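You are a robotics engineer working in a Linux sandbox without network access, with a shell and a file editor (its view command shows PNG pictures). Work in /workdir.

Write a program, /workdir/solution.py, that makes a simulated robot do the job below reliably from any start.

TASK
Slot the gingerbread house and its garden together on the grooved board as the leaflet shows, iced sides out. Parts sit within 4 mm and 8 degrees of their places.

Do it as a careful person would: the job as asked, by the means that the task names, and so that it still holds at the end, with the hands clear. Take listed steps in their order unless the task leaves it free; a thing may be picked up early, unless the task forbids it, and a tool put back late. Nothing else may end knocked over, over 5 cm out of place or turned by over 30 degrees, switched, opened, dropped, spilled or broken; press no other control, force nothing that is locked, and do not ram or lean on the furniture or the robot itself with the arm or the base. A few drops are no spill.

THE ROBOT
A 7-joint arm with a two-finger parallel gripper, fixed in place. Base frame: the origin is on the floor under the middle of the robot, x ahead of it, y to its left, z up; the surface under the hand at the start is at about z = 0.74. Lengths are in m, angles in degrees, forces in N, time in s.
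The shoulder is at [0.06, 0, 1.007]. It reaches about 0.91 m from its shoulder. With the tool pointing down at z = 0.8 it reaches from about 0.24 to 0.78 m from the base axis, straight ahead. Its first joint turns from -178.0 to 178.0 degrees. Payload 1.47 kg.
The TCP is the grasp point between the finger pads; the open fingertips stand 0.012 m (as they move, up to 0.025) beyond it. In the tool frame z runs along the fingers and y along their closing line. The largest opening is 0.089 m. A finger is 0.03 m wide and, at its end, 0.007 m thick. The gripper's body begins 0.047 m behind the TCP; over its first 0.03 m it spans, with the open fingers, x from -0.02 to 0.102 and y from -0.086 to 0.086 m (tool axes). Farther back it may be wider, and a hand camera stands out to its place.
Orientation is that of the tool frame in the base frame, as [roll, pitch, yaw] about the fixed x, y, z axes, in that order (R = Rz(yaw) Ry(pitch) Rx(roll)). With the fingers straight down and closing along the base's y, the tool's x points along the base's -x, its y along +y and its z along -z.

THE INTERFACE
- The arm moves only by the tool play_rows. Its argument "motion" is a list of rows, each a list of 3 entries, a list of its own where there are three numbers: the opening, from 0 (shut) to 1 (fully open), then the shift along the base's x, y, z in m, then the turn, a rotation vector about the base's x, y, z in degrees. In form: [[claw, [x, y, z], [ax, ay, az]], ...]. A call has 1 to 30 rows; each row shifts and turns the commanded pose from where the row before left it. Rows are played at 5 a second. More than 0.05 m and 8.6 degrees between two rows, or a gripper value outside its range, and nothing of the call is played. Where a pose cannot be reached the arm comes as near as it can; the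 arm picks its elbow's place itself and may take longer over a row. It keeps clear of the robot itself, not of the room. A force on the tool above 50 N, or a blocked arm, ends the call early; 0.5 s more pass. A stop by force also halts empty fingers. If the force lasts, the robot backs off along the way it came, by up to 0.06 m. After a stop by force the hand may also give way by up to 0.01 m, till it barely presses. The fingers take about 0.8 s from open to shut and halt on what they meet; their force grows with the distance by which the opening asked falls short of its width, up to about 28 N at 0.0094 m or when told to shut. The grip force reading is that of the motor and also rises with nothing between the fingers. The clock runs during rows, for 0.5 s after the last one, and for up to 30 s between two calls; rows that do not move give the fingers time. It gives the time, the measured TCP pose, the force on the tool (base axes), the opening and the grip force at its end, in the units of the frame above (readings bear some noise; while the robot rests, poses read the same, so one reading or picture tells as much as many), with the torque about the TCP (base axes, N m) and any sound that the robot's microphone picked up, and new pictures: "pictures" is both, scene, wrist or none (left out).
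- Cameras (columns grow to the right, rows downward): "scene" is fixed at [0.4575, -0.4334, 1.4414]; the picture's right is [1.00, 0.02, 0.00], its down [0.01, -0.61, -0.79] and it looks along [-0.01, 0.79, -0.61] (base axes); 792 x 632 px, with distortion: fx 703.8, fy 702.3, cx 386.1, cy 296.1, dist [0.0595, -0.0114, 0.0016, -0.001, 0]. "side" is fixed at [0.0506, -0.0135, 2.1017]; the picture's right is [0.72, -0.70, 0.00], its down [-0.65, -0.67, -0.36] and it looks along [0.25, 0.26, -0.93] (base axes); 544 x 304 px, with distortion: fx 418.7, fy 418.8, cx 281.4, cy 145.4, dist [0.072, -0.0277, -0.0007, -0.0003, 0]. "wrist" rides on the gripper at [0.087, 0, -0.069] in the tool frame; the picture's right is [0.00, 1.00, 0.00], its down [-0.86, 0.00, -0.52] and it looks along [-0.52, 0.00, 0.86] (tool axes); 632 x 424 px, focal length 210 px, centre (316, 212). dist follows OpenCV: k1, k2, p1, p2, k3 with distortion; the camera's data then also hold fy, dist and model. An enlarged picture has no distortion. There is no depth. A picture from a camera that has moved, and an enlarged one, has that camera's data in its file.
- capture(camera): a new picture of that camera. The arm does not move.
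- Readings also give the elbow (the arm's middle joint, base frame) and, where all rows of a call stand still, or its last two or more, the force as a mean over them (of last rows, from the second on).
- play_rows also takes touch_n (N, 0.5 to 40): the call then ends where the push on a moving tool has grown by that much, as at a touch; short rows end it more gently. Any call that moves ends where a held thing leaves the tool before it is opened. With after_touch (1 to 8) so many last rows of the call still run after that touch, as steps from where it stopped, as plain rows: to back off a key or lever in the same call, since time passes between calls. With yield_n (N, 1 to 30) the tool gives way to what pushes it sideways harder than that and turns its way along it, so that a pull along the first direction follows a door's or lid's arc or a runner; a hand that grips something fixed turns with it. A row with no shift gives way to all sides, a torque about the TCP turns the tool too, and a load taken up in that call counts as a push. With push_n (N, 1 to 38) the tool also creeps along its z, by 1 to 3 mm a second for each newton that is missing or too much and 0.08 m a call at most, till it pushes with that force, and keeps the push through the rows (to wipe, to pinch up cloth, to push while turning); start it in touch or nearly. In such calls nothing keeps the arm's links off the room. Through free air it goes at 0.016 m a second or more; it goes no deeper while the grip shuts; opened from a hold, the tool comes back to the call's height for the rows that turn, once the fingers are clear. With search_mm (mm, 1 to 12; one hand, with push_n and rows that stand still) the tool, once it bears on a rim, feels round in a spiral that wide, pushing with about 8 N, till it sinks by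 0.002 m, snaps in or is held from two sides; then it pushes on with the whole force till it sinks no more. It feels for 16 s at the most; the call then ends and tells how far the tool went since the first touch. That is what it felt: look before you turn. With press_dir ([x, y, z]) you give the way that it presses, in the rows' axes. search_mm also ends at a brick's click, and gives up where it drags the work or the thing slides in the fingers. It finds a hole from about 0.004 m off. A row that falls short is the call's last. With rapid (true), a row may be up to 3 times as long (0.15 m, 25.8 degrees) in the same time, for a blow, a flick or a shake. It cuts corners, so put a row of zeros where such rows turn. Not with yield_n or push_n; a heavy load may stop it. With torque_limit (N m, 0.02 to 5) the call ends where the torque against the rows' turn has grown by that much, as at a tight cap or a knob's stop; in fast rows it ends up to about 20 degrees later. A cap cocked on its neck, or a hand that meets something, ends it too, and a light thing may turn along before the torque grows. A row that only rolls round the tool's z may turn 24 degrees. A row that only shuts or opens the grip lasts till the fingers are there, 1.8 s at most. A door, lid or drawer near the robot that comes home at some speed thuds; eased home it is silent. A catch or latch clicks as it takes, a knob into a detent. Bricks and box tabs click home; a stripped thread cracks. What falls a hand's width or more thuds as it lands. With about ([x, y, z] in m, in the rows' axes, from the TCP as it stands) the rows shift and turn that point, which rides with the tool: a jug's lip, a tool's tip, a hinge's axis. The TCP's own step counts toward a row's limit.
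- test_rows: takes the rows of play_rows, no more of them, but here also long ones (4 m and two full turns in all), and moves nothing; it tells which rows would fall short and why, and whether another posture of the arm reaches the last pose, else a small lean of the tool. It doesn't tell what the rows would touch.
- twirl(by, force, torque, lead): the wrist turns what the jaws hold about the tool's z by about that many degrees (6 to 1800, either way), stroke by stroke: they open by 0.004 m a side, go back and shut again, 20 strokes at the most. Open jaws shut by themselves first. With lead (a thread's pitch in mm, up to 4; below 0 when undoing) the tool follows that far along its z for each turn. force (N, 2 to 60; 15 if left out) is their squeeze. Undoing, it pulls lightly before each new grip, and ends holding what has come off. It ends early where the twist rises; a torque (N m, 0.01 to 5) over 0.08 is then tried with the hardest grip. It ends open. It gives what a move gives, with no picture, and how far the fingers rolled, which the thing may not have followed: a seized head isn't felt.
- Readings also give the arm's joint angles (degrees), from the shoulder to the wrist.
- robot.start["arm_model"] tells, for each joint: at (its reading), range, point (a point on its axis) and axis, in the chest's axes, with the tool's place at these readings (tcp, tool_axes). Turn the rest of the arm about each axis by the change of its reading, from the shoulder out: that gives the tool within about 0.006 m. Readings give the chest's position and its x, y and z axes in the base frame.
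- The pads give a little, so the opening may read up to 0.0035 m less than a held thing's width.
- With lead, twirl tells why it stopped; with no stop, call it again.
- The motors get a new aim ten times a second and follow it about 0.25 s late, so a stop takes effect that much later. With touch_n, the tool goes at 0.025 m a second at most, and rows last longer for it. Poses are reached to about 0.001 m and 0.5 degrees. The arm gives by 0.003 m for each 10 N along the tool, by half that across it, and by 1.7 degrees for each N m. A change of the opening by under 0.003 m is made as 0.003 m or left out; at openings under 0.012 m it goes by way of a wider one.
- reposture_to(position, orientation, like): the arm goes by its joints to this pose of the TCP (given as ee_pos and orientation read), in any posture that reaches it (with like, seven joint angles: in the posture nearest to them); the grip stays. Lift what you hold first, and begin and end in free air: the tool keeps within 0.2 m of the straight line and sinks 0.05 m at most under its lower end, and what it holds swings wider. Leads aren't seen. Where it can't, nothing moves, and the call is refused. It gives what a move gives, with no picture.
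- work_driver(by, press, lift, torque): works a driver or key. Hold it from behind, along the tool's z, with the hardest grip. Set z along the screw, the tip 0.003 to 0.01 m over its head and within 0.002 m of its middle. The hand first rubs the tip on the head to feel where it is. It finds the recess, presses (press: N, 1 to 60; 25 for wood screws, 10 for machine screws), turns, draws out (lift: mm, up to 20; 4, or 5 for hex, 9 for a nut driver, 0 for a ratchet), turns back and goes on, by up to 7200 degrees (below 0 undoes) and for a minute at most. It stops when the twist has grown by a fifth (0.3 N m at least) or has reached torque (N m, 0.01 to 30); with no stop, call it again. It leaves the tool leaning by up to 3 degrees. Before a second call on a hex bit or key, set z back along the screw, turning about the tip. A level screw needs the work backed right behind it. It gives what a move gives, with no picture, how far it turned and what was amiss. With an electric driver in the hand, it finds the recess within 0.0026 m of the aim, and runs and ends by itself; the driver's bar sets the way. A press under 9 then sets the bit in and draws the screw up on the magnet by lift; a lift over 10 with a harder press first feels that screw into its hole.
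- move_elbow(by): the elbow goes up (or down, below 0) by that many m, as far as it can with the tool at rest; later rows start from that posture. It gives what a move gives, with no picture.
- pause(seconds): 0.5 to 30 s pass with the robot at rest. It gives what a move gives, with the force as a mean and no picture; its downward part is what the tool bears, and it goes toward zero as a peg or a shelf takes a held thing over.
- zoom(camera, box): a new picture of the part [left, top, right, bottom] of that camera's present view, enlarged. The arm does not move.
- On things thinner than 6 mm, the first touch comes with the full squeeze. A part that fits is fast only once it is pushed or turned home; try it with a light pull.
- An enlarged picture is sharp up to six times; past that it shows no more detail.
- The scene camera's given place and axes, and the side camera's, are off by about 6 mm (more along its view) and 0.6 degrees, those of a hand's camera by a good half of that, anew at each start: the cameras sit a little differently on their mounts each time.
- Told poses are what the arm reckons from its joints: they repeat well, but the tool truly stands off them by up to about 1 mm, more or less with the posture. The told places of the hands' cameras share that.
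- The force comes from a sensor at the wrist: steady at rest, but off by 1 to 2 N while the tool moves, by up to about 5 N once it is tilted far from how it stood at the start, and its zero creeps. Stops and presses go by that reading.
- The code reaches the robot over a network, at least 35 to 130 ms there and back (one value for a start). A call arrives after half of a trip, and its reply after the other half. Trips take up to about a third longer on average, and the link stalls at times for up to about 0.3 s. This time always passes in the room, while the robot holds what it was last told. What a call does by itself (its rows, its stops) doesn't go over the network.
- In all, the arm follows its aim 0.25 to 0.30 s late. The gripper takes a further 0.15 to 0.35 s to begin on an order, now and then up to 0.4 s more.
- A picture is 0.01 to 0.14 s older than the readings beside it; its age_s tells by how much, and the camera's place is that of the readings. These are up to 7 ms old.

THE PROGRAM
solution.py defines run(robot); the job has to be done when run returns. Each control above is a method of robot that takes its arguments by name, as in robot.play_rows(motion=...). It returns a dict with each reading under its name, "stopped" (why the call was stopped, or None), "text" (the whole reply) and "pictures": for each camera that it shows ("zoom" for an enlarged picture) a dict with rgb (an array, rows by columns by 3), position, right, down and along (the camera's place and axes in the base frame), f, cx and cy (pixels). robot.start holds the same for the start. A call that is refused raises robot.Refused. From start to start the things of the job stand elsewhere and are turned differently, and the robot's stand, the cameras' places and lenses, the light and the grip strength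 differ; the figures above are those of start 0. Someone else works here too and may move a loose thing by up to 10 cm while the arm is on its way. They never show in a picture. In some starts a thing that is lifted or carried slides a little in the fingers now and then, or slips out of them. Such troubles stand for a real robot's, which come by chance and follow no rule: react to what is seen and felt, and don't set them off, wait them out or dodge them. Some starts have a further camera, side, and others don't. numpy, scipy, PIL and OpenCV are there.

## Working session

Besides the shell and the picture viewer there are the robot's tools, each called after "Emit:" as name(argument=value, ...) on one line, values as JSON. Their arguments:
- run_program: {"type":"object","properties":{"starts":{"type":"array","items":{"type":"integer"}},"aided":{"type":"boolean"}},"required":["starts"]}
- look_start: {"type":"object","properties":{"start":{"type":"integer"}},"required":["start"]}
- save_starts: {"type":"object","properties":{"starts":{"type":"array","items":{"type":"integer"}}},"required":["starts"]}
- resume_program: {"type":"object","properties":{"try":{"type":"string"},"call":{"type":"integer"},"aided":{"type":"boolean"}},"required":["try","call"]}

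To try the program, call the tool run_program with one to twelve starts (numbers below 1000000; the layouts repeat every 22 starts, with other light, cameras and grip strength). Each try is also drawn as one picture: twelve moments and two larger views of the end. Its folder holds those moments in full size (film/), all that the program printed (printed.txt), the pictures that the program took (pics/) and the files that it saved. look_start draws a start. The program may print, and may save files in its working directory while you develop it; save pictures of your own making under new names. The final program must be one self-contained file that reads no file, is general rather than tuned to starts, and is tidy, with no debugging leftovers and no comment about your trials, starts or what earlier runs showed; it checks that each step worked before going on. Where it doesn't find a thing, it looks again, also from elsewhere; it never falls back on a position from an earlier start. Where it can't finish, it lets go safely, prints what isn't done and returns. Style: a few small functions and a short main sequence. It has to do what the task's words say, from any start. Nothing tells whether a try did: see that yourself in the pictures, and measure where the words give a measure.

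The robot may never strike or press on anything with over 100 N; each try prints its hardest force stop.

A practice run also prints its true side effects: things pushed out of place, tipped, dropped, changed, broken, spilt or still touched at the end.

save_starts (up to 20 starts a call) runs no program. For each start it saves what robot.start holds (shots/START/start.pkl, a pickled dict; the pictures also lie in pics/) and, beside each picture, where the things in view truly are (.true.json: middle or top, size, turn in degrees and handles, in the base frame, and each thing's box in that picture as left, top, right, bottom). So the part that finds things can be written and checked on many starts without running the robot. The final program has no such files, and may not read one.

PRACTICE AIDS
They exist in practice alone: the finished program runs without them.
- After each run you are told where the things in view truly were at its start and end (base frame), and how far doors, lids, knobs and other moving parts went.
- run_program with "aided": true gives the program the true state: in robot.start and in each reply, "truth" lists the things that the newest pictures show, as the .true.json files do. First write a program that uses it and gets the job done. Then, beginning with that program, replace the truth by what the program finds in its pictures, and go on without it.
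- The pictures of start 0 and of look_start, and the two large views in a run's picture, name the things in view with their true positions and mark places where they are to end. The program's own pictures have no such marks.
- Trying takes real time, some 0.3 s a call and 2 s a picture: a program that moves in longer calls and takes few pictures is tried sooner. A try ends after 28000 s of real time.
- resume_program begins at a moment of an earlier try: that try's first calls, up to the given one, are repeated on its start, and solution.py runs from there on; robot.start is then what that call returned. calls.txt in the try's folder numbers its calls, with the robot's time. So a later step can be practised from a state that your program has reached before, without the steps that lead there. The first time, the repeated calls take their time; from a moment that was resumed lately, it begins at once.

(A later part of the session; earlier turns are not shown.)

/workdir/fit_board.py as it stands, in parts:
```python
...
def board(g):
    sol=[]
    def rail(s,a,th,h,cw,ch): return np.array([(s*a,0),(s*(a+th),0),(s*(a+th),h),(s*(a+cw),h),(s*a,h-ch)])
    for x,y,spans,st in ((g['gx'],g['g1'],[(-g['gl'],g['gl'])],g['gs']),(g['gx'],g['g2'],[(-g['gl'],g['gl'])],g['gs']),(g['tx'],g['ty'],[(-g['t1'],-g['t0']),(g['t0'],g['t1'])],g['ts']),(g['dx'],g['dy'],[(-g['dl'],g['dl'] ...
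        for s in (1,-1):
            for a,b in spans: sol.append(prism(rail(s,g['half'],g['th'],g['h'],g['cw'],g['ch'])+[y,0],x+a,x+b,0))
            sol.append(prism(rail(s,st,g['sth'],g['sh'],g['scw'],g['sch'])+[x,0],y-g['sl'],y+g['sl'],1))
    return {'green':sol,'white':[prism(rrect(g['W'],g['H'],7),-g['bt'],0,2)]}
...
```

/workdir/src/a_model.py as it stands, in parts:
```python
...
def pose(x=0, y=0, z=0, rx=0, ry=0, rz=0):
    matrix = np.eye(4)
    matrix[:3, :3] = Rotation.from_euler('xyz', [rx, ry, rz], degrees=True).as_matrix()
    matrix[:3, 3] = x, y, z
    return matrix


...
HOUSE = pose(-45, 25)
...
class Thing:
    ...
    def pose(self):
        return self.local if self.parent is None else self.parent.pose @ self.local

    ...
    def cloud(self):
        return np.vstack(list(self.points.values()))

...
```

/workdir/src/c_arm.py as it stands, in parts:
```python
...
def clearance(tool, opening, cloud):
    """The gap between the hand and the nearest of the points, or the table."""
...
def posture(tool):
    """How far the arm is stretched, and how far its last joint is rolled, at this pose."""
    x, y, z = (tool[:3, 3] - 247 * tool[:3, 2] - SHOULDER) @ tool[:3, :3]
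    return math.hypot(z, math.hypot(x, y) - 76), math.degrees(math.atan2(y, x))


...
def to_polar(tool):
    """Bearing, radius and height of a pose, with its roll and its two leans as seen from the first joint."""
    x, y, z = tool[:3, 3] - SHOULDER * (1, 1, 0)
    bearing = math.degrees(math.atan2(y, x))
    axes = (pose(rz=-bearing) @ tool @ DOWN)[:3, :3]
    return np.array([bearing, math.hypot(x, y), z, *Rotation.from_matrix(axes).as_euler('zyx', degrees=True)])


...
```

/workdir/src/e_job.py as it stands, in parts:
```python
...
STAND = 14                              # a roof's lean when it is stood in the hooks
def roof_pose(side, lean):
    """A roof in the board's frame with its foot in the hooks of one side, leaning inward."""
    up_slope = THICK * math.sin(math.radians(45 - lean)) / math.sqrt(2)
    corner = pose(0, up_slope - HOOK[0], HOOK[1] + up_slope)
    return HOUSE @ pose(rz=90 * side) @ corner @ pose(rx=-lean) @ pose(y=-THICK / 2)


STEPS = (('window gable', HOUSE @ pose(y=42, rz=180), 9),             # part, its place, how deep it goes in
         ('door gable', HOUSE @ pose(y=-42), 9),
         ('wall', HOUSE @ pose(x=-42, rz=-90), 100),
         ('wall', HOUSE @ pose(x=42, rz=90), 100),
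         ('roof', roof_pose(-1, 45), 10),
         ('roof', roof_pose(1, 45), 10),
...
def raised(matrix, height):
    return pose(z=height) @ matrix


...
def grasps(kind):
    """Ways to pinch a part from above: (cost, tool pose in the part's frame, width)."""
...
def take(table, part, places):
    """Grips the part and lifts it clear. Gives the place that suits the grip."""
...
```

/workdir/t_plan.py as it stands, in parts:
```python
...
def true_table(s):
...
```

```bash
cd /workdir && cat src/c_arm.py src/d_table.py
```

```text
# ---------------------------------------------------------------- the arm

SHOULDER = np.array([60, 0, 1007])
STRETCH = 632                           # the most that is asked of the arm, from shoulder to wrist
OPEN, TIP = 89, 22.5                    # the jaws' largest opening; shut fingertips beyond the TCP
DOWN = pose(rx=180)


class Trouble(Exception):
    """A step could not be done."""


def hand_boxes(opening):
    """The hand as boxes (x0, x1, y0, y1, z0, z1) in the tool frame; the last two are its camera."""
    half, tip, link = opening / 2, TIP - 10.5 * (opening / OPEN) ** 2, 55 + 0.35 * opening
    finger = [(-16, 16, half, half + 7, tip - 40, tip), (-8, 8, half + 7, half + 14, -14, tip - 8.5),
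              (-14, 14, half, half + 17, -47, -14)]
    return np.array(finger + [(x0, x1, -y1, -y0, z0, z1) for x0, x1, y0, y1, z0, z1 in finger] + [
        (-7, 7, -link, link, -65, -38), (-27, 27, -53, 53, -70, -48), (-38, 38, -53, 53, -150, -70),
        (-58, -35, -20, 20, -120, -82), (-45, 45, -45, 45, -300, -150),
        (37, 90, -7, 7, -135, -90), (76, 110, -13, 13, -100, -66)])


def clearance(tool, opening, cloud):
    """The gap between the hand and the nearest of the points, or the table."""
    boxes = hand_boxes(opening)
    points = moved(inv(tool), cloud)[:, None]
    gaps = norm(np.maximum(boxes[:, ::2] - points, points - boxes[:, 1::2]).clip(0), axis=2)
    lowest = np.minimum(boxes[:, ::2] * tool[2, :3], boxes[:, 1::2] * tool[2, :3]).sum(1).min() + tool[2, 3]
    return min(gaps.min(initial=100), lowest - TABLE_Z - 10)


def posture(tool):
    """How far the arm is stretched, and how far its last joint is rolled, at this pose."""
    x, y, z = (tool[:3, 3] - 247 * tool[:3, 2] - SHOULDER) @ tool[:3, :3]
    return math.hypot(z, math.hypot(x, y) - 76), math.degrees(math.atan2(y, x))


def within_reach(tool, pivot):
    """The pose, leant toward the robot about a point of the tool frame as far as the reach needs."""
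    pivot = moved(tool, pivot)
    axis = np.cross(pivot - SHOULDER, (0, 0, 1))
    for _ in range(120):
        if posture(tool)[0] <= STRETCH:
            break
        tool = turned(tool, 0.5 * axis / norm(axis), pivot)
    return tool


def to_polar(tool):
    """Bearing, radius and height of a pose, with its roll and its two leans as seen from the first joint."""
    x, y, z = tool[:3, 3] - SHOULDER * (1, 1, 0)
    bearing = math.degrees(math.atan2(y, x))
    axes = (pose(rz=-bearing) @ tool @ DOWN)[:3, :3]
    return np.array([bearing, math.hypot(x, y), z, *Rotation.from_matrix(axes).as_euler('zyx', degrees=True)])


def from_polar(bearing, radius, z, roll=0, lean_in=0, lean_aside=0):
    return (pose(*SHOULDER[:2], rz=bearing) @ pose(radius, 0, z, rx=lean_aside) @ pose(ry=lean_in) @ pose(rz=roll)
            @ DOWN)


class Arm:
    """Moves the hand, keeps track of the pose it was last told to take, and takes the pictures."""

    def __init__(self, robot):
        self.robot, self.opening, self.stopped = robot, OPEN, ''
        self.hand = Thing('hand', {}, np.eye(4))
        self.take(robot.start)
        self.aim = self.hand.pose
        pictures = robot.start['pictures']
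        self.cameras = {'wrist': Thing('camera', {}, inv(self.aim) @ told_pose(pictures['wrist'])),
                        'scene': Thing('camera', {}, told_pose(pictures['scene']))}

    def take(self, reading):
        self.hand.local = pose(*np.multiply(reading['ee_pos'], 1000), *reading['orientation'])
        self.width, self.force = reading['width'] * 1000, np.array(reading['wrist_force'])

    def follow(self, poses, settle=2, **options):
        """Goes through the poses. Returns False if something stopped the hand on the way."""
        poses = list(poses)
        poses += [poses[-1] if poses else self.aim] * settle
        for first in range(0, len(poses), 30):
            rows, aims = [], [self.aim]
            for goal in poses[first:first + 30]:
                shift, turn = (goal - aims[-1])[:3, 3].round(1), turn_between(aims[-1], goal).round(1)
                rows.append([round(self.opening / OPEN, 2), (shift / 1000).tolist(), turn.tolist()])
                aims.append(pose(*shift) @ turned(aims[-1], turn, aims[-1][:3, 3]))
            reading = self.robot.play_rows(motion=rows, **options)
            self.take(reading)
            self.aim, self.stopped = aims[-1], reading['stopped'] or ''
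            if 'line' in self.stopped:
                passed = [p for a, b in zip(aims, aims[1:]) for p in line(a, b, 0.25)]
                self.aim = min(passed, key=lambda p: sum(apart(p, self.hand.pose)))
            elif self.stopped:
                self.aim = self.hand.pose
            if self.stopped:
                return False
        return True

    def move(self, goal, step=10, **options):
        return self.follow(line(self.aim, goal, step), **options)

    def set_jaws(self, opening):
        self.opening = opening
        if not self.follow([], settle=3):
            self.follow([], settle=3)

    def glide(self, goal, pivot=(0, 0, TIP), step=10, **options):
        """A straight move, leaning where the reach needs it."""
        poses = [self.aim]
        for stop in line(self.aim, goal, step):
            poses += line(poses[-1], within_reach(stop, pivot), 45)
        return self.follow(poses[1:], **options)

    def travel(self, goal, height, pivot=(0, 0, TIP)):
        """Up to the height, round the first joint at a modest radius, and down to the goal."""
        start, end = to_polar(self.aim), to_polar(goal)
        above = [np.r_[stop[:2], max(stop[2], height), stop[3:]] for stop in (start, end)]
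        inner = [np.r_[stop[0], np.clip(stop[1], 330, 520), stop[2:]] for stop in above]
        stops = [start, above[0], *inner, above[1], end]
        poses = [self.aim]
        for a, b in zip(stops, stops[1:]):
            count = math.ceil(np.max(np.abs(b - a) / (3, 30, 30, 7, 5, 5)))
            for stop in np.linspace(a, b, count + 1):
                poses += line(poses[-1], within_reach(from_polar(*stop), pivot), 48)
        if not self.follow(poses[1:]):
            raise Trouble('the hand was stopped on its way')
        self.aim = pose(*(self.hand.pose - self.aim)[:3, 3] / 4) @ self.aim       # keeps the reckoning from drifting

    def view(self, camera, picture):
        blockers = [moved(self.hand.pose, box(*limits)) for limits in hand_boxes(self.width)]
        if camera == 'wrist':
            return View(picture, self.cameras[camera], self.hand.pose, blockers[:-2])
        return View(picture, self.cameras[camera], np.eye(4), blockers)

    def look(self, camera='wrist'):
        return self.view(camera, self.robot.capture(camera=camera)['pictures'][camera])

    def look_closely(self, camera, point, span):
        """An enlarged picture that shows span mm round the point, as far as the camera's view goes."""
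        whole = self.view(camera, self.robot.start['pictures'][camera])
        middle = whole.project(np.eye(4), point)
        size = whole.size * np.clip(span * whole.focal[1] / norm(point - whole.pose[:3, 3]) / whole.size[1], 1 / 6, 0.9)
        corner = np.clip(middle - size / 2, 0, whole.size - size)
        limits = [int(value) for value in (*corner, *(corner + size))]
        return self.view(camera, self.robot.zoom(camera=camera, box=limits)['pictures']['zoom'])


# ---------------------------------------------------------------- what stands where

FLAT = (8, 8, 0, 0, 0, 4)               # likely errors (x, y, z, rx, ry, rz) of a thing that stands on the table
FIXED = (0, 0, 0, 0, 0, 0)
STAND_ERROR = (6, 6, 10, 0.6, 0.6, 0.6)


class Table:
    """The things found so far."""

    def __init__(self, arm):
        self.arm, self.things = arm, []
        self.board = make_board()

    def family(self, root):
        return [root] + [thing for thing in self.things if thing.parent is root]

    def others(self, *left_out):
        return [thing for thing in self.things if thing not in left_out]

    def cloud(self, near, *left_out):
        points = np.vstack([moved(thing.pose, thing.cloud) for thing in self.others(*left_out)])
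        return points[norm(points[:, :2] - near[:2, 3], axis=1) < 330]

    def top(self, *left_out):
        return max(moved(thing.pose, thing.cloud)[:, 2].max()
                   for thing in self.others(*left_out) if thing.name != 'leaflet')

    def overview(self, bearing, spread):
        """Pictures of the table from high up, to both sides of the bearing."""
        side = 1 if to_polar(self.arm.aim)[0] > bearing else -1
        views = []
        for offset in (side * spread, 0, -side * spread):
            self.arm.travel(from_polar(bearing + offset, 450, 1050, lean_in=-40), 1050)
            views.append(self.arm.look())
        return views

    def recognise(self, root, views, centre, radius, freedom=()):
        """Searches the pictures for a thing and fits it. Tells whether its outline is truly there."""
        family, before = self.family(root), root.local
        passed_over = [thing for thing in self.others(*family) if thing.parent is not self.arm.hand]
        small = root.name == 'chimney'
        for _ in range(3):
            root.local = search(family, views, centre, radius, min(5 if small else 8, radius / 25), passed_over)
            met = fit(views, self.things, {root: (8, 8, 0, 0, 0, 20 if small else 6), **dict(freedom)},
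                      (8, 5, 3) if small else (14, 7, 4, 3))
            if np.median(list(met.values())) > 0.5:
                return True
            passed_over += [Thing('decoy', thing.solids, thing.pose) for thing in family if small]
            if not small:
                break
        root.local = before
        return False

    def find(self, family, views, centre, radius, freedom=()):
        """Adds a thing, looking again from other places until it is found."""
        self.things += family
        for spread in (15, 45, 60, None):
            if self.recognise(family[0], views, centre, radius, freedom):
                return
            if spread:
                views = self.overview(to_polar(pose(*centre))[0], spread)
        raise Trouble(f'the {family[0].name} was not found')

    def survey(self):
        """Finds everything, and measures on the board how the cameras truly sit."""
        arm, board = self.arm, self.board
        first = [arm.view(camera, arm.robot.start['pictures'][camera]) for camera in arm.cameras]
        mount = {arm.cameras['wrist']: (4, 4, 5, 0.5, 0.5, 0.5)}
        board.local = search([board], first, (450, 0), 750, 8, [])
        bearing, radius = to_polar(board.pose)[:2]
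        views = self.overview(bearing, 30)
        scene = arm.look('scene')
        self.find([board], views + [scene], board.pose[:3, 3], 300, {**mount, arm.cameras['scene']: STAND_ERROR})
        bearing, radius = to_polar(board.pose)[:2]
        near = []
        for roll in (-120, -40, 40, 120):
            arm.travel(from_polar(bearing, radius - 30, 930, roll), 930)
            near.append(arm.look())
        fit(views + near, [board], {board: (8, 8, 0.7, 0.2, 0.2, 4), **mount}, (12, 6, 3, 3))
        centre = board.pose[:3, 3]
        for rack in RACKS:
            self.find(make_rack(*rack), views, centre, 560)
        self.find([make_leaflet()], views, centre, 400)
        self.find([make_part('chimney', pose(z=TABLE_Z))], views, centre, 650)
        roots = {thing: FIXED for thing in self.things if thing.parent is None}
        fit([scene], self.things, {arm.cameras['scene']: STAND_ERROR, **roots}, (16, 8, 3, 3))
```

```bash
cd /workdir && cat src/e_job.py hook.py hook_more.py mk.sh dev.py t_plan.py
```

```text
# ---------------------------------------------------------------- taking and placing

STAND = 14                              # a roof's lean when it is stood in the hooks


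def roof_pose(side, lean):
    """A roof in the board's frame with its foot in the hooks of one side, leaning inward."""
    up_slope = THICK * math.sin(math.radians(45 - lean)) / math.sqrt(2)
    corner = pose(0, up_slope - HOOK[0], HOOK[1] + up_slope)
    return HOUSE @ pose(rz=90 * side) @ corner @ pose(rx=-lean) @ pose(y=-THICK / 2)


STEPS = (('window gable', HOUSE @ pose(y=42, rz=180), 9),             # part, its place, how deep it goes in
         ('door gable', HOUSE @ pose(y=-42), 9),
         ('wall', HOUSE @ pose(x=-42, rz=-90), 100),
         ('wall', HOUSE @ pose(x=42, rz=90), 100),
         ('roof', roof_pose(-1, 45), 10),
         ('roof', roof_pose(1, 45), 10),
         ('chimney', HOUSE @ pose(y=25, z=131.4), 10),
         ('short tree', pose(98, 45), 9),
         ('tall tree', pose(98, 45, rz=90), 67),
         ('fence', pose(-105, -80), 9),
         ('fence', pose(15, -80), 9),
         ('dog', pose(100, -50), 9))


def raised(matrix, height):
    return pose(z=height) @ matrix


@functools.cache
def grasps(kind):
    """Ways to pinch a part from above: (cost, tool pose in the part's frame, width)."""
    found = []
    for heading, tilt in itertools.product(range(0, 360, 90 if kind == 'chimney' else 180), range(-50, 51, 10)):
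        solid = moved(pose(rz=-heading), make_part(kind, np.eye(4)).solids['brown'][0])
        outline = solid[0, :, ::2] if heading % 180 == 0 else [(-12, 0), (12, 0), (12, 42), (-12, 42)]
        face = skin(prism(outline, 0, 1), 2, rim=False)
        face = face[face[:, 1] == 0]
        axes = pose(ry=tilt) @ DOWN
        x, _, z = moved(inv(axes), face).T
        for shift, overlap in itertools.product(range(-120, 121, 5), (19, 23, 28, 34, 41, 48)):
            tip = z[np.abs(x - shift) < 16].min(initial=999) + overlap
            grasp = axes @ pose(shift, 0, tip - TIP)
            if moved(grasp, [(-16, 0, TIP), (16, 0, TIP)])[:, 2].min() < 14.5:
                continue
            slides = np.arange(0, 45, 2)[:, None]
            held = (np.abs(x - slides * axes[2, 0] - shift) < 16) & (z - slides * axes[2, 2] < tip)
            reserve = 2 * (held.sum(1) > 30).sum()                 # how far the part may slide and still be held
            if held[0].sum() > 80:
                lever = face[held[0], 0].mean() - face[:, 0].mean()
                cost = (tilt / 20) ** 2 + (lever / 15) ** 2 + (200 / held[0].sum()) ** 2 + (45 / reserve) ** 2
                found.append((cost, pose(rz=heading) @ grasp, np.ptp(solid[..., 1])))
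    return found


def awkwardness(tool):
    stretch, roll = posture(tool)
    if not 170 < stretch < STRETCH or abs(roll) > 160:
        return math.inf
    return (max(0, stretch - 600) / 20) ** 2 + (max(0, abs(roll) - 130) / 15) ** 2


def plan(table, part, places):
    """Chooses the grip: gives the tool pose at the part, the part's pose in the tool, the opening and the place."""
    options = []
    leans = (0, 8) if part.parent is not None and part.parent.name == 'rack' else (0,)
    for (cost, grasp, width), lean, place in itertools.product(grasps(part.kind), leans, places):
        start = part.pose @ pose(z=6.5, rx=lean) @ pose(z=-6.5 + lean / 16) @ grasp
        end = table.board.pose @ place @ grasp
        cost += lean / 2 + awkwardness(raised(start, 12)) + awkwardness(raised(end, 12))
        opening = width + 20 + 2 * grasp[2, 3] * math.sin(math.radians(lean))
        options.append((cost, start, end, inv(grasp), width, opening, place))
    here, there = table.cloud(part.pose), table.cloud(table.board.pose @ places[0], part)
    best = (math.inf,)
    for cost, start, end, held, width, opening, place in sorted(options, key=lambda option: option[0]):
        if cost >= best[0]:
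            break
        for tool, jaws, cloud in ((end, width + 12, there), (start, opening, here), (raised(end, 35), width + 12, there)):
            gap = clearance(tool, jaws, cloud)
            cost += math.inf if gap < 3 else max(0, 10 - gap) ** 2 / 8
            if cost >= best[0]:
                break
        else:
            best = (cost, start, held, opening, place)
    if len(best) == 1:
        raise Trouble(f'there is no way to take the {part.name} and bring it to its place')
    return best[1:]


def root_of(thing):
    return thing if thing.parent is None else thing.parent


def track(table, thing, views, freedom=()):
    """Fits a thing, or what it stands in, to close pictures, and searches for it if it has been moved."""
    root = root_of(thing)
    before = {member: member.local for member in (root, *freedom)}
    met = fit(views, table.things, {root: (3, 3, 0, 0, 0, 2), **dict(freedom)})
    if met[thing] > 0.55:
        return met
    for member, local in before.items():
        member.local = local
    if not table.recognise(root, views[:1], root.pose[:3, 3], 130):
        family = table.family(root)
        table.things = table.others(*family)
        table.find(family, table.overview(to_polar(root.pose)[0], 20), root.pose[:3, 3], 200)
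    return None


def take(table, part, places):
    """Grips the part and lifts it clear. Gives the place that suits the grip."""
    arm = table.arm
    for _ in range(5):
        start, held, arm.opening, place = plan(table, part, places)
        seen_at = part.pose
        arm.travel(raised(start, 55), table.top() + 55)
        freedom = {part: (0.5, 0.5, 0, 2, 0, 0.5)} if part.parent else {}
        if not track(table, part, [arm.look()], freedom) or max(apart(seen_at, part.pose)) > 6:
            continue
        start = part.pose @ inv(seen_at) @ start
        if arm.glide(start, step=5, touch_n=4):
            width = np.ptp(moved(held, part.cloud)[:, 1])
            arm.set_jaws(width - 1 if part.kind == 'chimney' else 0)           # the chimney dents in a full grip
            if width - 4 < arm.width < width + 2:
                slack = inv(arm.hand.pose) @ start @ held
                part.parent, part.local = arm.hand, pose(*(slack - held)[:3, 3] * (1, 0, 1)) @ held
                arm.move(pose(*part.pose[:3, 2] * 14) @ start, step=4)
                return place
            arm.set_jaws(width + 20)
        arm.glide(raised(start, 55))
    raise Trouble(f'the {part.name} could not be gripped')


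def carry(table, part, place, depth):
    """Brings the held part over its place and measures both there."""
    arm, board = table.arm, table.board
    for _ in range(4):
        above = raised(board.pose @ place @ inv(part.local), depth + 30)
        seen_at = board.pose
        arm.travel(above, table.top(part) + 35 + above[2, 3] - (above @ part.local)[2, 3], part.local[:3, 3])
        if arm.width < THICK - 4:
            raise Trouble(f'the {part.name} slipped out of the fingers')
        views = [arm.look(), arm.look_closely('scene', moved(part.pose, (0, 0, 20)), 220)]
        if track(table, board, views[:1]) and max(apart(seen_at, board.pose)) < 6:
            return
    raise Trouble('the board could not be measured')


def seat(arm, part, home, depth):
    """Lowers the part by touch until it is home, trying again a little aside where it catches."""
    goal = home @ inv(part.local)
    pivot = part.local[:3, 3]
    arm.glide(raised(goal, depth + 25), pivot, step=4, settle=0)
    for aside in [(0, 0), (0, 1.5), (0, -1.5), (1.5, 0), (-1.5, 0)]:
        shifted = pose(*home[:3, :2] @ aside) @ goal
        arm.move(raised(shifted, arm.aim[2, 3] - goal[2, 3]), settle=0)
        arm.glide(raised(shifted, -3), pivot, step=2, touch_n=4, settle=0)
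        if 'left the tool' in arm.stopped:
            raise Trouble(f'the {part.name} slipped out of the fingers')
        short = arm.hand.pose[2, 3] - goal[2, 3]
        if short < 2.5 or short < 28 and depth != 9:
            return
        arm.move(raised(arm.aim, 2), step=2)
    arm.glide(raised(goal, -3), pivot, step=2, touch_n=4, settle=0)


def lay_roof(arm, roof, home):
    """Lets a roof that stands in the hooks lean on the inner finger, and draws that finger to the ridge."""
    arm.set_jaws(22)
    arm.move(raised(arm.aim, max(0, TIP - 20 - moved(roof.local, roof.cloud)[:, 2].min())), step=4)
    tips = moved(arm.aim, [(x, y, TIP) for x in (-16, 16) for y in (-11, 11)])
    tips = moved(inv(home @ pose(y=THICK / 2, rx=45)), tips)
    inner = tips[tips[:, 1] > tips[:, 1].mean()]
    tip = inner[inner[:, 2].argmin()]
    arm.move(pose(*(home @ pose(rx=45))[:3, 1:3] @ (np.array([55, 62]) - tip[1:])) @ arm.aim, step=3)


def build(table, name, place, depth):
    arm, board = table.arm, table.board
    part = min((thing for thing in table.things if thing.name == name and thing.parent is not board),
               key=lambda thing: to_polar(thing.pose)[1])
    places = [place, place @ pose(rz=180)] if name == 'chimney' else [place]
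    if name == 'roof':
        places = [roof_pose(np.sign(place[0, 3] - HOUSE[0, 3]), STAND)]
    chosen = take(table, part, places)
    carry(table, part, chosen, depth)
    seat(arm, part, board.pose @ chosen, depth)
    if name == 'roof':
        lay_roof(arm, part, board.pose @ place)
    else:
        place = chosen
        arm.set_jaws(arm.width + 14)
    part.parent, part.local = board, place
    arm.glide(raised(arm.aim, 55), step=5)
    views = [arm.look(), arm.look_closely('scene', moved(part.pose, (0, 0, 40)), 220)]


def run(robot):
    table = Table(Arm(robot))
    try:
        table.arm.opening = 30
        table.survey()
        for step in STEPS:
            try:
                build(table, *step)
            except Trouble as trouble:
                print('Not done:', trouble)
                held = [thing for thing in table.things if thing.parent is table.arm.hand]
                table.things = table.others(*held)
                if 'left the tool' not in table.arm.stopped:
                    raise
                table.arm.look()
    except Trouble as trouble:
        print('Not done:', trouble)


# ==== dev hook
import pickle as _pickle
_LOG=open('dev.log','w'); _LOOKS=[]; _T={}; _CALLS=[]
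def say(*a):
    print(*a,file=_LOG,flush=True)
def _r(v,n=1): return '['+' '.join('%.*f'%(n,x) for x in np.ravel(v))+']'
def _six(P): return _r(np.r_[P[:3,3],turn_between(np.eye(4),P)])
class _Proxy:
    def __init__(s,r): s.r=r; s.start=r.start; s.Refused=r.Refused; s.n=0; s.truth=r.start.get('truth') or []
    def __getattr__(s,name):
        f=getattr(s.r,name)
        def g(**k):
            rep=f(**k); s.n+=1; s.last=rep
            _CALLS.append((s.n,name,k,{a:b for a,b in rep.items() if a not in('pictures','truth')}))
            if rep.get('truth') and rep.get('pictures'): s.truth=rep['truth']
            if name=='play_rows':
                t=rep['text']
                odd=[l for l in t.splitlines() if any(w in l for w in ('sound','short','left','heard'))]
                if odd or (rep['stopped'] and 'as much as was asked' not in rep['stopped']): say('   !',s.n,str(rep['stopped'])[:90],[o[:60] for o in odd if 'stopped' not in o],'t',rep['time_s'])
            for cam,p in (rep.get('pictures') or {}).items():
                t=_T.get('table')
                if t:
                    al=t.things+[t.arm.hand]
                    _LOOKS.append(dict(n=s.n,cam=k.get('camera'),key=cam,meta={a:b for a,b in p.items() if a!='rgb'},hand=t.arm.hand.pose,width=t.arm.width,stage=_T.get('stage'),part=t.things.index(_T['part']) if _T.get('part') in t.things else None,
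                        cams={a:b.local for a,b in t.arm.cameras.items()},things=[(x.name,al.index(x.parent) if x.parent in al else None,x.local) for x in t.things],truth=rep.get('truth')))
            return rep
        return g
def _mid(part):
    c=np.vstack([s.reshape(-1,3) for g in part.solids.values() for s in g]); return (c.min(0)+c.max(0))/2
def _true(part,P=None):
    P=part.pose if P is None else P
    m=moved(P,_mid(part)); c=[t for t in _T['robot'].truth if t['name'].endswith(part.name)]
    if not c: return 'no truth'
    t=min(c,key=lambda t:norm(np.array(t['centre'])*1e3-m))
    y=math.degrees(math.atan2(P[1,0],P[0,0]))
    return 'true-est %s yaw %.0f tilt %s'%(_r(P[:3,:3].T@(np.array(t['centre'])*1e3-m)),(t['yaw']-y+180)%360-180,t['tilt'])
def _wrap(name,before=None,after=None,owner=None):
    f=getattr(owner,name) if owner else globals()[name]
    def g(*a,**k):
        if before: before(*a,**k)
        r=f(*a,**k)
        if after: after(r,*a,**k)
        return r
    setattr(owner,name,g) if owner else globals().__setitem__(name,g)
def _stage(n):
    def b(*a,**k): _T['stage']=n
    return b
def _survey_b(t): _T['table']=t
def _survey_a(r,t): say('survey n=%d board'%_T['robot'].n,_six(t.board.pose),'cam',_six(inv(_T['cam0'])@t.arm.cameras['wrist'].local) if 'cam0' in _T else '')
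_wrap('survey',lambda t:(_survey_b(t),_T.__setitem__('cam0',t.arm.cameras['wrist'].local)),_survey_a,Table)
_wrap('recognise',None,lambda r,t,root,*a: say('  recognise',root.name,r,_r(root.pose[:3,3])) if not r or _T.get('stage') else None,Table)
def _take_b(t,part,*a): _T['stage']='take'; _T['part']=part; say('== %s n=%d'%(part.name,_T['robot'].n))
_wrap('take',_take_b,lambda r,t,part,*a: say('  held',_six(inv(part.local)@DOWN),'w %.1f'%t.arm.width,'aim err',_r((inv(t.arm.aim)@t.arm.hand.pose)[:3,3]),'t',_T['robot'].last['time_s']))
def _track_a(r,t,thing,*a,**k): say('  track',thing.name,r and '%.2f'%r[thing],_true(thing) if thing.name!='board' else _true(_T['part']))
_wrap('track',None,_track_a)
def _carry_a(r,t,part,*a):
    P=part.pose; m=moved(P,_mid(part)); c=[x for x in _T['robot'].truth if x['name'].endswith(part.name)]
    if c and _USE_TRUTH:
        d=min((np.array(x['centre'])*1e3-m for x in c),key=norm)
        if 2<norm(d)<50: part.local=inv(t.arm.hand.pose)@pose(*d)@P; say('  SLID',_r(d))
_USE_TRUTH=True
_wrap('carry',_stage('carry'),_carry_a)
def _seat_b(arm,part,home,*a): _T['stage']='seat'; _T['home']=home
_wrap('seat',_seat_b,lambda *a:_T.__setitem__('stage','placed'))
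def _glide_a(r,arm,*a,**k):
    if k.get('touch_n') and (_T['stage']=='seat' or not r):
        H=_T.get('home',_T['part'].pose)
        say('  touch' if not r else '  no touch','n=%d'%_T['robot'].n,_six(inv(H)@_T['part'].pose),'F',_r(H[:3,:3].T@arm.force),'t',_T['robot'].last['time_s'])
_wrap('glide',None,_glide_a,Arm)
_wrap('build',None,lambda r,t,*a: say('  placed',_true(_T['part'])))
_run=run
def run(robot):
    _T['robot']=p=_Proxy(robot)
    try: _run(p)
    finally:
        _pickle.dump(dict(looks=_LOOKS,calls=_CALLS,start={k:v for k,v in robot.start.items() if k!='pictures'}),open('looks.pkl','wb'))
cat src/*.py hook.py hook_more.py > solution.py
import sys,time,pickle,glob
exec(''.join(open(f).read() for f in sorted(glob.glob('/workdir/src/*.py'))))
from lib_dev import mosaic,save
def tp(t): return pose(t['centre'][0]*1e3,t['centre'][1]*1e3,0,rz=t['yaw'])
def yaw(P): return math.degrees(math.atan2(P[1,0],P[0,0]))
def err(P,Q,sym=360):
    y=(yaw(P)-yaw(Q)+sym/2)%sym-sym/2
    return '%5.1f %5.1f'%(norm(P[:2,3]-Q[:2,3]),y)
class Fake:
    def __init__(s,start): s.start=start
def survey_data(s):
    d=pickle.load(open(f'/workdir/runs/008_start{s}/log.pkl','rb'))
    arm=Arm(Fake(d['start'])); V={}
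    V['start']=[arm.view(c,d['start']['pictures'][c]) for c in arm.cameras]
    tr={}
    for e in d['log']:
        arm.hand.local=e['tool']; arm.width=e['width']
        V.setdefault(e['tag'],[]).append(arm.view(e['cam'],e['pic']))
        for t in e['truth'] or []: tr[(t['name'],tuple(t['centre']))]=t
    return arm,V,list(tr.values())
def overlay(view,things,scale=1):
    im=cv2.resize(view.rgb.astype(np.uint8),None,fx=scale,fy=scale,interpolation=cv2.INTER_CUBIC)
    im[cv2.resize(view.covered(),None,fx=scale,fy=scale,interpolation=cv2.INTER_NEAREST)>0,2]=160
    for thing,colour,points,pixels,normals in outlines(view,things):
        for p in pixels: cv2.circle(im,tuple(np.round(((p+0.5)*scale-0.5)*16).astype(int)),12,(255,255,0) if colour=='brown' else (255,0,255),-1,cv2.LINE_AA,4)
    return im
class Run:
        s.path=path if path.startswith('/') else '/workdir/runs/'+path
        d=pickle.load(open(s.path+'/looks.pkl','rb')); s.looks=d['looks']; s.calls=d['calls']; s.start=d['start']
        import lib_dev
        s.start['pictures']={c:lib_dev.pic(f'{s.path}/pics/000_{c}.png') for c in ('wrist','scene')}
    def index(s,n): return [i for i,l in enumerate(s.looks) if l['n']==n][0]
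    def table(s,n):
        L=s.looks[s.index(n)]; arm=Arm(Fake(s.start)); t=Table(arm)
        arm.hand.local=arm.aim=L['hand']; arm.width=L['width']
        for k,v in L['cams'].items(): arm.cameras[k].local=v
        racks=list(RACKS)
        for name,par,local in L['things']:
            x=t.board if name=='board' else make_rack(*racks.pop(0))[0] if name=='rack' else make_leaflet() if name=='leaflet' else make_part(name,local)
            x.local=local; t.things.append(x)
        al=t.things+[arm.hand]
        for x,(name,par,local) in zip(t.things,L['things']): x.parent=None if par is None else al[par]
        return t,(t.things[L['part']] if L['part'] is not None else None)
    def view(s,t,n):
        L=s.looks[s.index(n)]; p=dict(L['meta']); f=sorted(glob.glob(f'{s.path}/pics/*.png'),key=lambda f:int(f.split('/')[-1].split('_')[0]))[-len(s.looks):][s.index(n)]
        p['rgb']=cv2.imread(f)[:,:,::-1].copy(); t.arm.hand.local=L['hand']; t.arm.width=L['width']
        return t.arm.view(L['cam'],p)
    def list(s):
        return [(l['n'],l['cam'][0],l['stage'],l['things'][l['part']][0] if l['part'] is not None else None) for l in s.looks]
def mid(part):
    c=np.vstack([s.reshape(-1,3) for g in part.solids.values() for s in g]); return (c.min(0)+c.max(0))/2
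def true_err(part,truth):
    P=part.pose; m=moved(P,mid(part)); c=[t for t in truth or [] if t['name'].endswith(part.name)]
    if not c: return np.full(3,np.nan)
    t=min(c,key=lambda t:norm(np.array(t['centre'])*1e3-m))
    return P[:3,:3].T@(np.array(t['centre'])*1e3-m)
def six(P): return np.round(np.r_[P[:3,3],turn_between(np.eye(4),P)],1)
np.set_printoptions(suppress=True,linewidth=200)
from dev import *
def true_table(s):
    arm,V,tr=survey_data(s)
    t=Table(arm); g=lambda n:[tp(x) for x in tr if n in x['name']]
    t.board.local=pose(z=750)@g('board')[0]; t.things=[t.board]
    for spec in RACKS:
        f=make_rack(*spec); f[0].local=pose(z=748)@g(spec[2][-1])[0]@inv(f[-1].local); t.things+=f
    l=make_leaflet(); l.local=pose(z=740)@g('leaflet')[0]@pose(y=-96.5); t.things.append(l)
    t.things.append(make_part('chimney',pose(z=740)@g('chimney')[0]))
    return t
if __name__=='__main__':
  for s in map(int,sys.argv[1:]):
    t=true_table(s); out='%2d '%s; t0=time.time()
    for name,place,depth in STEPS:
        part=min((x for x in t.things if x.name==name and x.parent is not t.board),key=lambda x:to_polar(x.pose)[1])
        places=[place,place@pose(rz=180)] if name=='chimney' else [place]
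        if name=='roof': places=[roof_pose(np.sign(place[0,3]-HOUSE[0,3]),STAND)]
        try:
            start,held,opening,pl=plan(t,part,places)
            G=inv(held); end=t.board.pose@pl@G
            out+='%s a%d x%d z%d%s c%d|'%(name[:2],round(math.degrees(math.asin(-(G[0,2]+G[1,2])))),G[0,3],G[2,3],' L' if opening>28 and name!='chimney' else '',clearance(end,19 if name!='chimney' else 36,t.cloud(end,part)))
        except Trouble as e: out+='%s FAIL|'%name[:2]
        part.parent,part.local=t.board,place
    print(out,'%.1f'%(time.time()-t0))
```

```bash
cd /workdir && python t_plan.py 0 1 2 3 4 5 6 7 8 9 10; cat hook_more.py
```

```text
 0 wi a-30 x-5 z99 c66|do a20 x6 z104 c23|wa a0 x-5 z71 c6|wa a0 x-5 z71 c6|ro a0 x0 z57 c23|ro a-10 x0 z60 c20|ch a0 x0 z40 c12|sh a20 x20 z42 c8|ta a0 x25 z60 c5|fe a-20 x-15 z42 c6|fe a20 x15 z42 c6|do a10 x12 z41 c8| 11.6
 1 wi a-40 x-5 z122 L c90|do a20 x6 z104 c23|wa a0 x5 z71 c6|wa a0 x-5 z71 c6|ro a0 x0 z57 c23|ro a-20 x-7 z64 c21|ch a0 x0 z40 c12|sh a30 x9 z46 c11|ta a0 x-25 z60 c5|fe a-20 x-15 z42 c6|fe a20 x15 z42 c6|do a0 x10 z40 c9| 6.5
 2 wi a-20 x-1 z105 c72|do a0 x0 z107 c21|wa a0 x5 z71 c6|wa a0 x-5 z71 c6|ro a0 x0 z57 c23|ro a0 x0 z57 c18|ch a0 x0 z40 c12|sh a-20 x-9 z54 c12|ta a0 x-25 z60 c5|fe a-20 x-15 z42 c6|fe a20 x15 z42 c6|do a0 x10 z40 c9| 8.0
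 3 wi a0 x0 z107 c77|do a0 x0 z107 c21|wa a0 x5 z71 c6|wa a0 x5 z71 c6|ro a0 x0 z57 c23|ro a0 x0 z57 c18|ch a0 x0 z40 c12|sh a30 x9 z46 c11|ta a0 x-25 z60 c5|fe a-20 x-15 z42 c6|fe a20 x15 z42 c6|do a0 x10 z40 c9| 7.6
 4 wi a-20 x-9 z99 c65|do a20 x5 z103 c23|wa a0 x5 z71 c6|wa a0 x5 z71 c6|ro a0 x0 z57 c23|ro a-10 x0 z60 c20|ch a30 x0 z42 c14|sh a-20 x-9 z54 c12|ta a-10 x-28 z46 c5|fe a-20 x-15 z42 c6|fe FAIL|do a-10 x18 z40 c10| 6.8
 5 wi a-40 x-4 z122 L c86|do a0 x0 z107 c21|wa a0 x-5 z71 c6|wa a0 x-5 z71 c6|ro a0 x0 z57 c23|ro a-30 x-4 z68 c19|ch a0 x0 z40 c12|sh a20 x16 z44 c11|ta a0 x-25 z60 c5|fe a-20 x-15 z42 c6|fe a20 x15 z42 c6|do a0 x10 z40 c9| 8.5
 6 wi a-20 x-6 z104 c70|do a0 x0 z107 c21|wa a0 x5 z71 c6|wa a0 x-5 z71 c6|ro a0 x0 z57 c23|ro a0 x0 z57 c18|ch a10 x2 z43 c13|sh a30 x9 z46 c11|ta a0 x-25 z60 c5|fe a-20 x-15 z42 c6|fe a20 x15 z42 c6|do a0 x10 z40 c9| 7.4
 7 wi a-20 x-5 z103 c70|do a30 x1 z102 c22|wa a0 x-5 z71 c6|wa a0 x-5 z71 c6|ro a0 x0 z57 c23|ro a0 x0 z57 c18|ch a0 x0 z40 c12|sh a30 x9 z46 c11|ta a0 x-25 z60 c5|fe a-20 x-15 z42 c6|fe a20 x15 z42 c6|do a0 x10 z40 c9| 9.5
 8 wi a-20 x-6 z104 c70|do a0 x0 z107 c21|wa a0 x-5 z71 c6|wa a0 x-5 z71 c6|ro a0 x0 z57 c23|ro a-10 x0 z60 c20|ch a0 x0 z40 c12|sh a-20 x-9 z54 c12|ta a0 x-25 z60 c5|fe a-20 x-15 z42 c6|fe FAIL|do a0 x10 z40 c9| 5.4
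 9 wi a-10 x1 z107 c76|do a0 x0 z107 c21|wa a0 x5 z71 c6|wa a0 x-5 z71 c6|ro a0 x0 z57 c23|ro a0 x0 z57 c18|ch a0 x0 z40 c12|sh a20 x4 z56 c21|ta a0 x-25 z60 c5|fe a-20 x-15 z42 c6|fe a20 x15 z42 c6|do a10 x12 z41 c8| 9.1
10 wi a-10 x-3 z106 c74|do a0 x0 z107 c21|wa a0 x5 z71 c6|wa a0 x-5 z71 c6|ro a0 x0 z57 c23|ro a0 x0 z57 c18|ch a-10 x0 z41 c15|sh a20 x20 z42 c8|ta a0 x-25 z60 c5|fe a-20 x-15 z42 c6|fe a20 x15 z42 c6|do a0 x10 z40 c9| 5.7
def _survey_b(t): _T['table']=t
def _survey_a(r,t): say('survey n=%d board'%_T['robot'].n,_six(t.board.pose),'cam',_six(inv(_T['cam0'])@t.arm.cameras['wrist'].local) if 'cam0' in _T else '')
_wrap('survey',lambda t:(_survey_b(t),_T.__setitem__('cam0',t.arm.cameras['wrist'].local)),_survey_a,Table)
_wrap('recognise',None,lambda r,t,root,*a: say('  recognise',root.name,r,_r(root.pose[:3,3])) if not r or _T.get('stage') else None,Table)
def _take_b(t,part,*a): _T['stage']='take'; _T['part']=part; say('== %s n=%d'%(part.name,_T['robot'].n))
_wrap('take',_take_b,lambda r,t,part,*a: say('  held',_six(inv(part.local)@DOWN),'w %.1f'%t.arm.width,'aim err',_r((inv(t.arm.aim)@t.arm.hand.pose)[:3,3]),'t',_T['robot'].last['time_s']))
def _track_a(r,t,thing,*a,**k): say('  track',thing.name,r and '%.2f'%r[thing],_true(thing) if thing.name!='board' else _true(_T['part']))
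_wrap('track',None,_track_a)
def _carry_a(r,t,part,*a):
    P=part.pose; m=moved(P,_mid(part)); c=[x for x in _T['robot'].truth if x['name'].endswith(part.name)]
    if c and _USE_TRUTH:
        d=min((np.array(x['centre'])*1e3-m for x in c),key=norm)
        if 2<norm(d)<50: part.local=inv(t.arm.hand.pose)@pose(*d)@P; say('  SLID',_r(d))
_USE_TRUTH=True
_wrap('carry',_stage('carry'),_carry_a)
def _seat_b(arm,part,home,*a): _T['stage']='seat'; _T['home']=home
_wrap('seat',_seat_b,lambda *a:_T.__setitem__('stage','placed'))
def _glide_a(r,arm,*a,**k):
    if k.get('touch_n') and (_T['stage']=='seat' or not r):
        H=_T.get('home',_T['part'].pose)
        say('  touch' if not r else '  no touch','n=%d'%_T['robot'].n,_six(inv(H)@_T['part'].pose),'F',_r(H[:3,:3].T@arm.force),'t',_T['robot'].last['time_s'])
_wrap('glide',None,_glide_a,Arm)
_wrap('build',None,lambda r,t,*a: say('  placed',_true(_T['part'])))
_run=run
def run(robot):
    _T['robot']=p=_Proxy(robot)
    try: _run(p)
    finally:
        _pickle.dump(dict(looks=_LOOKS,calls=_CALLS,start={k:v for k,v in robot.start.items() if k!='pictures'}),open('looks.pkl','wb'))
```

View /workdir/start0/pics/000_scene.png

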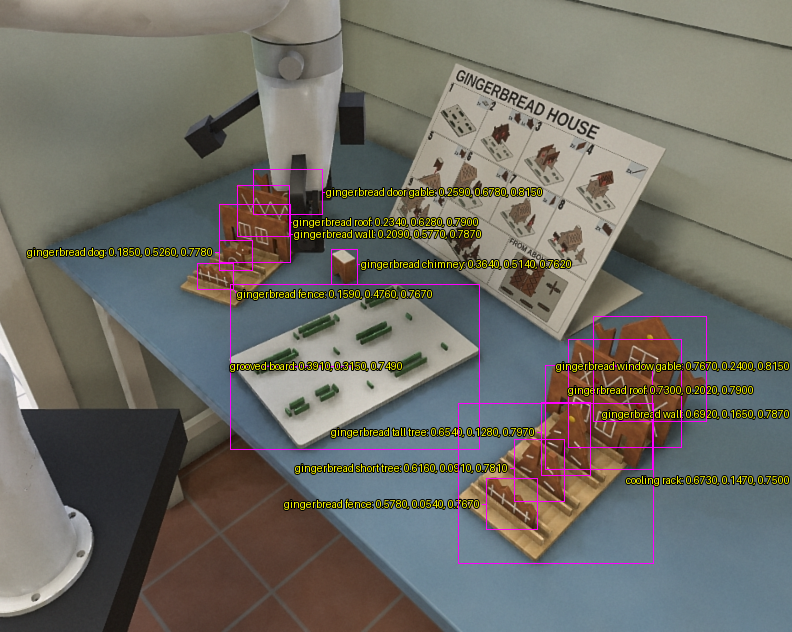

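```bash
cd /workdir && cat > t_f.py <<'E'
from t_plan import *
for s in (4,8):
    t=true_table(s)
    for name,place,depth in STEPS[:10]:
        part=min((x for x in t.things if x.name==name and x.parent is not t.board),key=lambda x:to_polar(x.pose)[1])
        part.parent,part.local=t.board,place
    part=[x for x in t.things if x.name=='fence' and x.parent is not t.board][0]
    place=STEPS[10][1]
    there=t.cloud(t.board.pose@place,part)
    for cost,G,w in grasps('fence'):
        end=t.board.pose@place@G; st=part.pose@G
        c=clearance(end,19,there)
        if c>1: print(s,'%.1f'%cost,'a%d x%d z%d h%d'%(round(math.degrees(math.asin(-(G[0,2]+G[1,2])))),G[0,3],G[2,3],np.sign(G[0,0])),'c%.1f'%c,np.round(posture(end)),np.round(posture(st)), '%.1f'%clearance(st,27,t.cloud(part.pose)))
E
python t_f.py
```

```text
4 18.0 a10 x17 z39 h1 c2.6 [604.   0.] [479. -46.] 10.0
4 37.4 a20 x10 z43 h1 c3.9 [642.   0.] [506. -45.] 10.0
4 25.7 a20 x15 z42 h1 c6.7 [647.   0.] [509. -45.] 10.0
4 39.3 a30 x1 z43 h1 c1.2 [678.   0.] [531. -45.] 10.0
4 27.1 a30 x6 z42 h1 c4.0 [683.   0.] [535. -45.] 10.0
4 28.4 a30 x18 z42 h1 c8.7 [695.   0.] [544. -44.] 10.0
4 41.3 a40 x15 z42 h1 c14.1 [734.   0.] [573. -45.] 10.0
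4 44.2 a50 x-4 z42 h-1 c5.5 [ 753. -180.] [587. 133.] 10.0
4 41.3 a40 x15 z42 h-1 c14.1 [ 734. -180.] [573. 135.] 10.0
4 28.4 a30 x18 z42 h-1 c8.7 [ 695. -180.] [544. 136.] 10.0
4 27.1 a30 x6 z42 h-1 c4.0 [ 683. -180.] [535. 135.] 10.0
4 39.3 a30 x1 z43 h-1 c1.2 [ 678. -180.] [531. 135.] 10.0
4 25.7 a20 x15 z42 h-1 c6.7 [ 647. -180.] [509. 135.] 10.0
4 37.4 a20 x10 z43 h-1 c3.9 [ 642. -180.] [506. 135.] 10.0
4 18.0 a10 x17 z39 h-1 c2.6 [ 604. -180.] [479. 134.] 10.0
8 18.0 a10 x17 z39 h1 c2.6 [450.  96.] [617. -12.] 10.0
8 37.4 a20 x10 z43 h1 c3.9 [447.  92.] [655. -12.] 10.0
8 25.7 a20 x15 z42 h1 c6.7 [447.  92.] [660. -12.] 10.0
8 39.3 a30 x1 z43 h1 c1.2 [447.  89.] [690. -13.] 10.0
8 27.1 a30 x6 z42 h1 c4.0 [447.  88.] [695. -13.] 10.0
8 28.4 a30 x18 z42 h1 c8.7 [448.  87.] [706. -12.] 10.0
8 41.3 a40 x15 z42 h1 c14.1 [451.  83.] [745. -13.] 10.0
8 44.2 a50 x-4 z42 h-1 c5.5 [ 455. -100.] [764. 165.] 10.0
8 41.3 a40 x15 z42 h-1 c14.1 [451. -97.] [745. 167.] 10.0
8 28.4 a30 x18 z42 h-1 c8.7 [448. -93.] [706. 168.] 10.0
8 27.1 a30 x6 z42 h-1 c4.0 [447. -92.] [695. 167.] 10.0
8 39.3 a30 x1 z43 h-1 c1.2 [447. -91.] [690. 167.] 10.0
8 25.7 a20 x15 z42 h-1 c6.7 [447. -88.] [660. 168.] 10.0
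8 37.4 a20 x10 z43 h-1 c3.9 [447. -88.] [655. 168.] 10.0
8 18.0 a10 x17 z39 h-1 c2.6 [450. -84.] [617. 168.] 10.0
```

```bash
cd /workdir && python - <<'E'
import re
s=open('src/e_job.py').read()
s=s.replace('''def raised(matrix, height):
    return pose(z=height) @ matrix
''','''def raised(matrix, height):
    return pose(z=height) @ matrix


def leant(matrix, lean):
    """A part's pose, leant toward its iced side within the play of its groove."""
    return matrix @ pose(z=6.5, rx=lean) @ pose(z=-6.5 + lean / 16)


def entries(part, place):
    """The poses in which a part may be set down, to end at its place."""
    if part.kind == 'roof':
        return [roof_pose(np.sign(place[0, 3] - HOUSE[0, 3]), STAND)]
    if part.kind == 'fence':
        return [leant(place, 4)]                # away from the eaves
    return [place, place @ pose(rz=180)] if part.kind == 'chimney' else [place]
''')
s=s.replace("start = part.pose @ pose(z=6.5, rx=lean) @ pose(z=-6.5 + lean / 16) @ grasp","start = leant(part.pose, lean) @ grasp")
s=s.replace('''    places = [place, place @ pose(rz=180)] if name == 'chimney' else [place]
    if name == 'roof':
        places = [roof_pose(np.sign(place[0, 3] - HOUSE[0, 3]), STAND)]
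    chosen = take(table, part, places)
''','''    chosen = take(table, part, entries(part, place))
''')
s=s.replace('''        place = chosen
        arm.set_jaws''','''        place = chosen if name == 'chimney' else place
        arm.set_jaws''')
open('src/e_job.py','w').write(s)
s=open('t_plan.py').read()
s=s.replace('''        places=[place,place@pose(rz=180)] if name=='chimney' else [place]
        if name=='roof': places=[roof_pose(np.sign(place[0,3]-HOUSE[0,3]),STAND)]
''','''        places=entries(part,place)
''')
open('t_plan.py','w').write(s)
E
python t_plan.py 0 1 4 5 8 | cut -d'|' -f8-; sh mk.sh
```

```text
sh a20 x20 z42 c8|ta a0 x25 z60 c5|fe a-10 x-17 z39 c5|fe a10 x17 z39 c5|do a10 x12 z41 c8| 12.3
sh a30 x9 z46 c11|ta a0 x-25 z60 c5|fe a-10 x-17 z39 c5|fe a10 x17 z39 c5|do a0 x10 z40 c9| 6.5
sh a-20 x-9 z54 c12|ta a-10 x-28 z46 c5|fe a-10 x-17 z39 c5|fe a10 x17 z39 c5|do a-10 x18 z40 c10| 7.1
sh a20 x16 z44 c11|ta a0 x-25 z60 c5|fe a-10 x-17 z39 c5|fe a10 x17 z39 c5|do a0 x10 z40 c9| 8.7
sh a-20 x-9 z54 c12|ta a0 x-25 z60 c5|fe a-10 x-17 z39 c5|fe a10 x17 z39 c5|do a0 x10 z40 c9| 5.5
```

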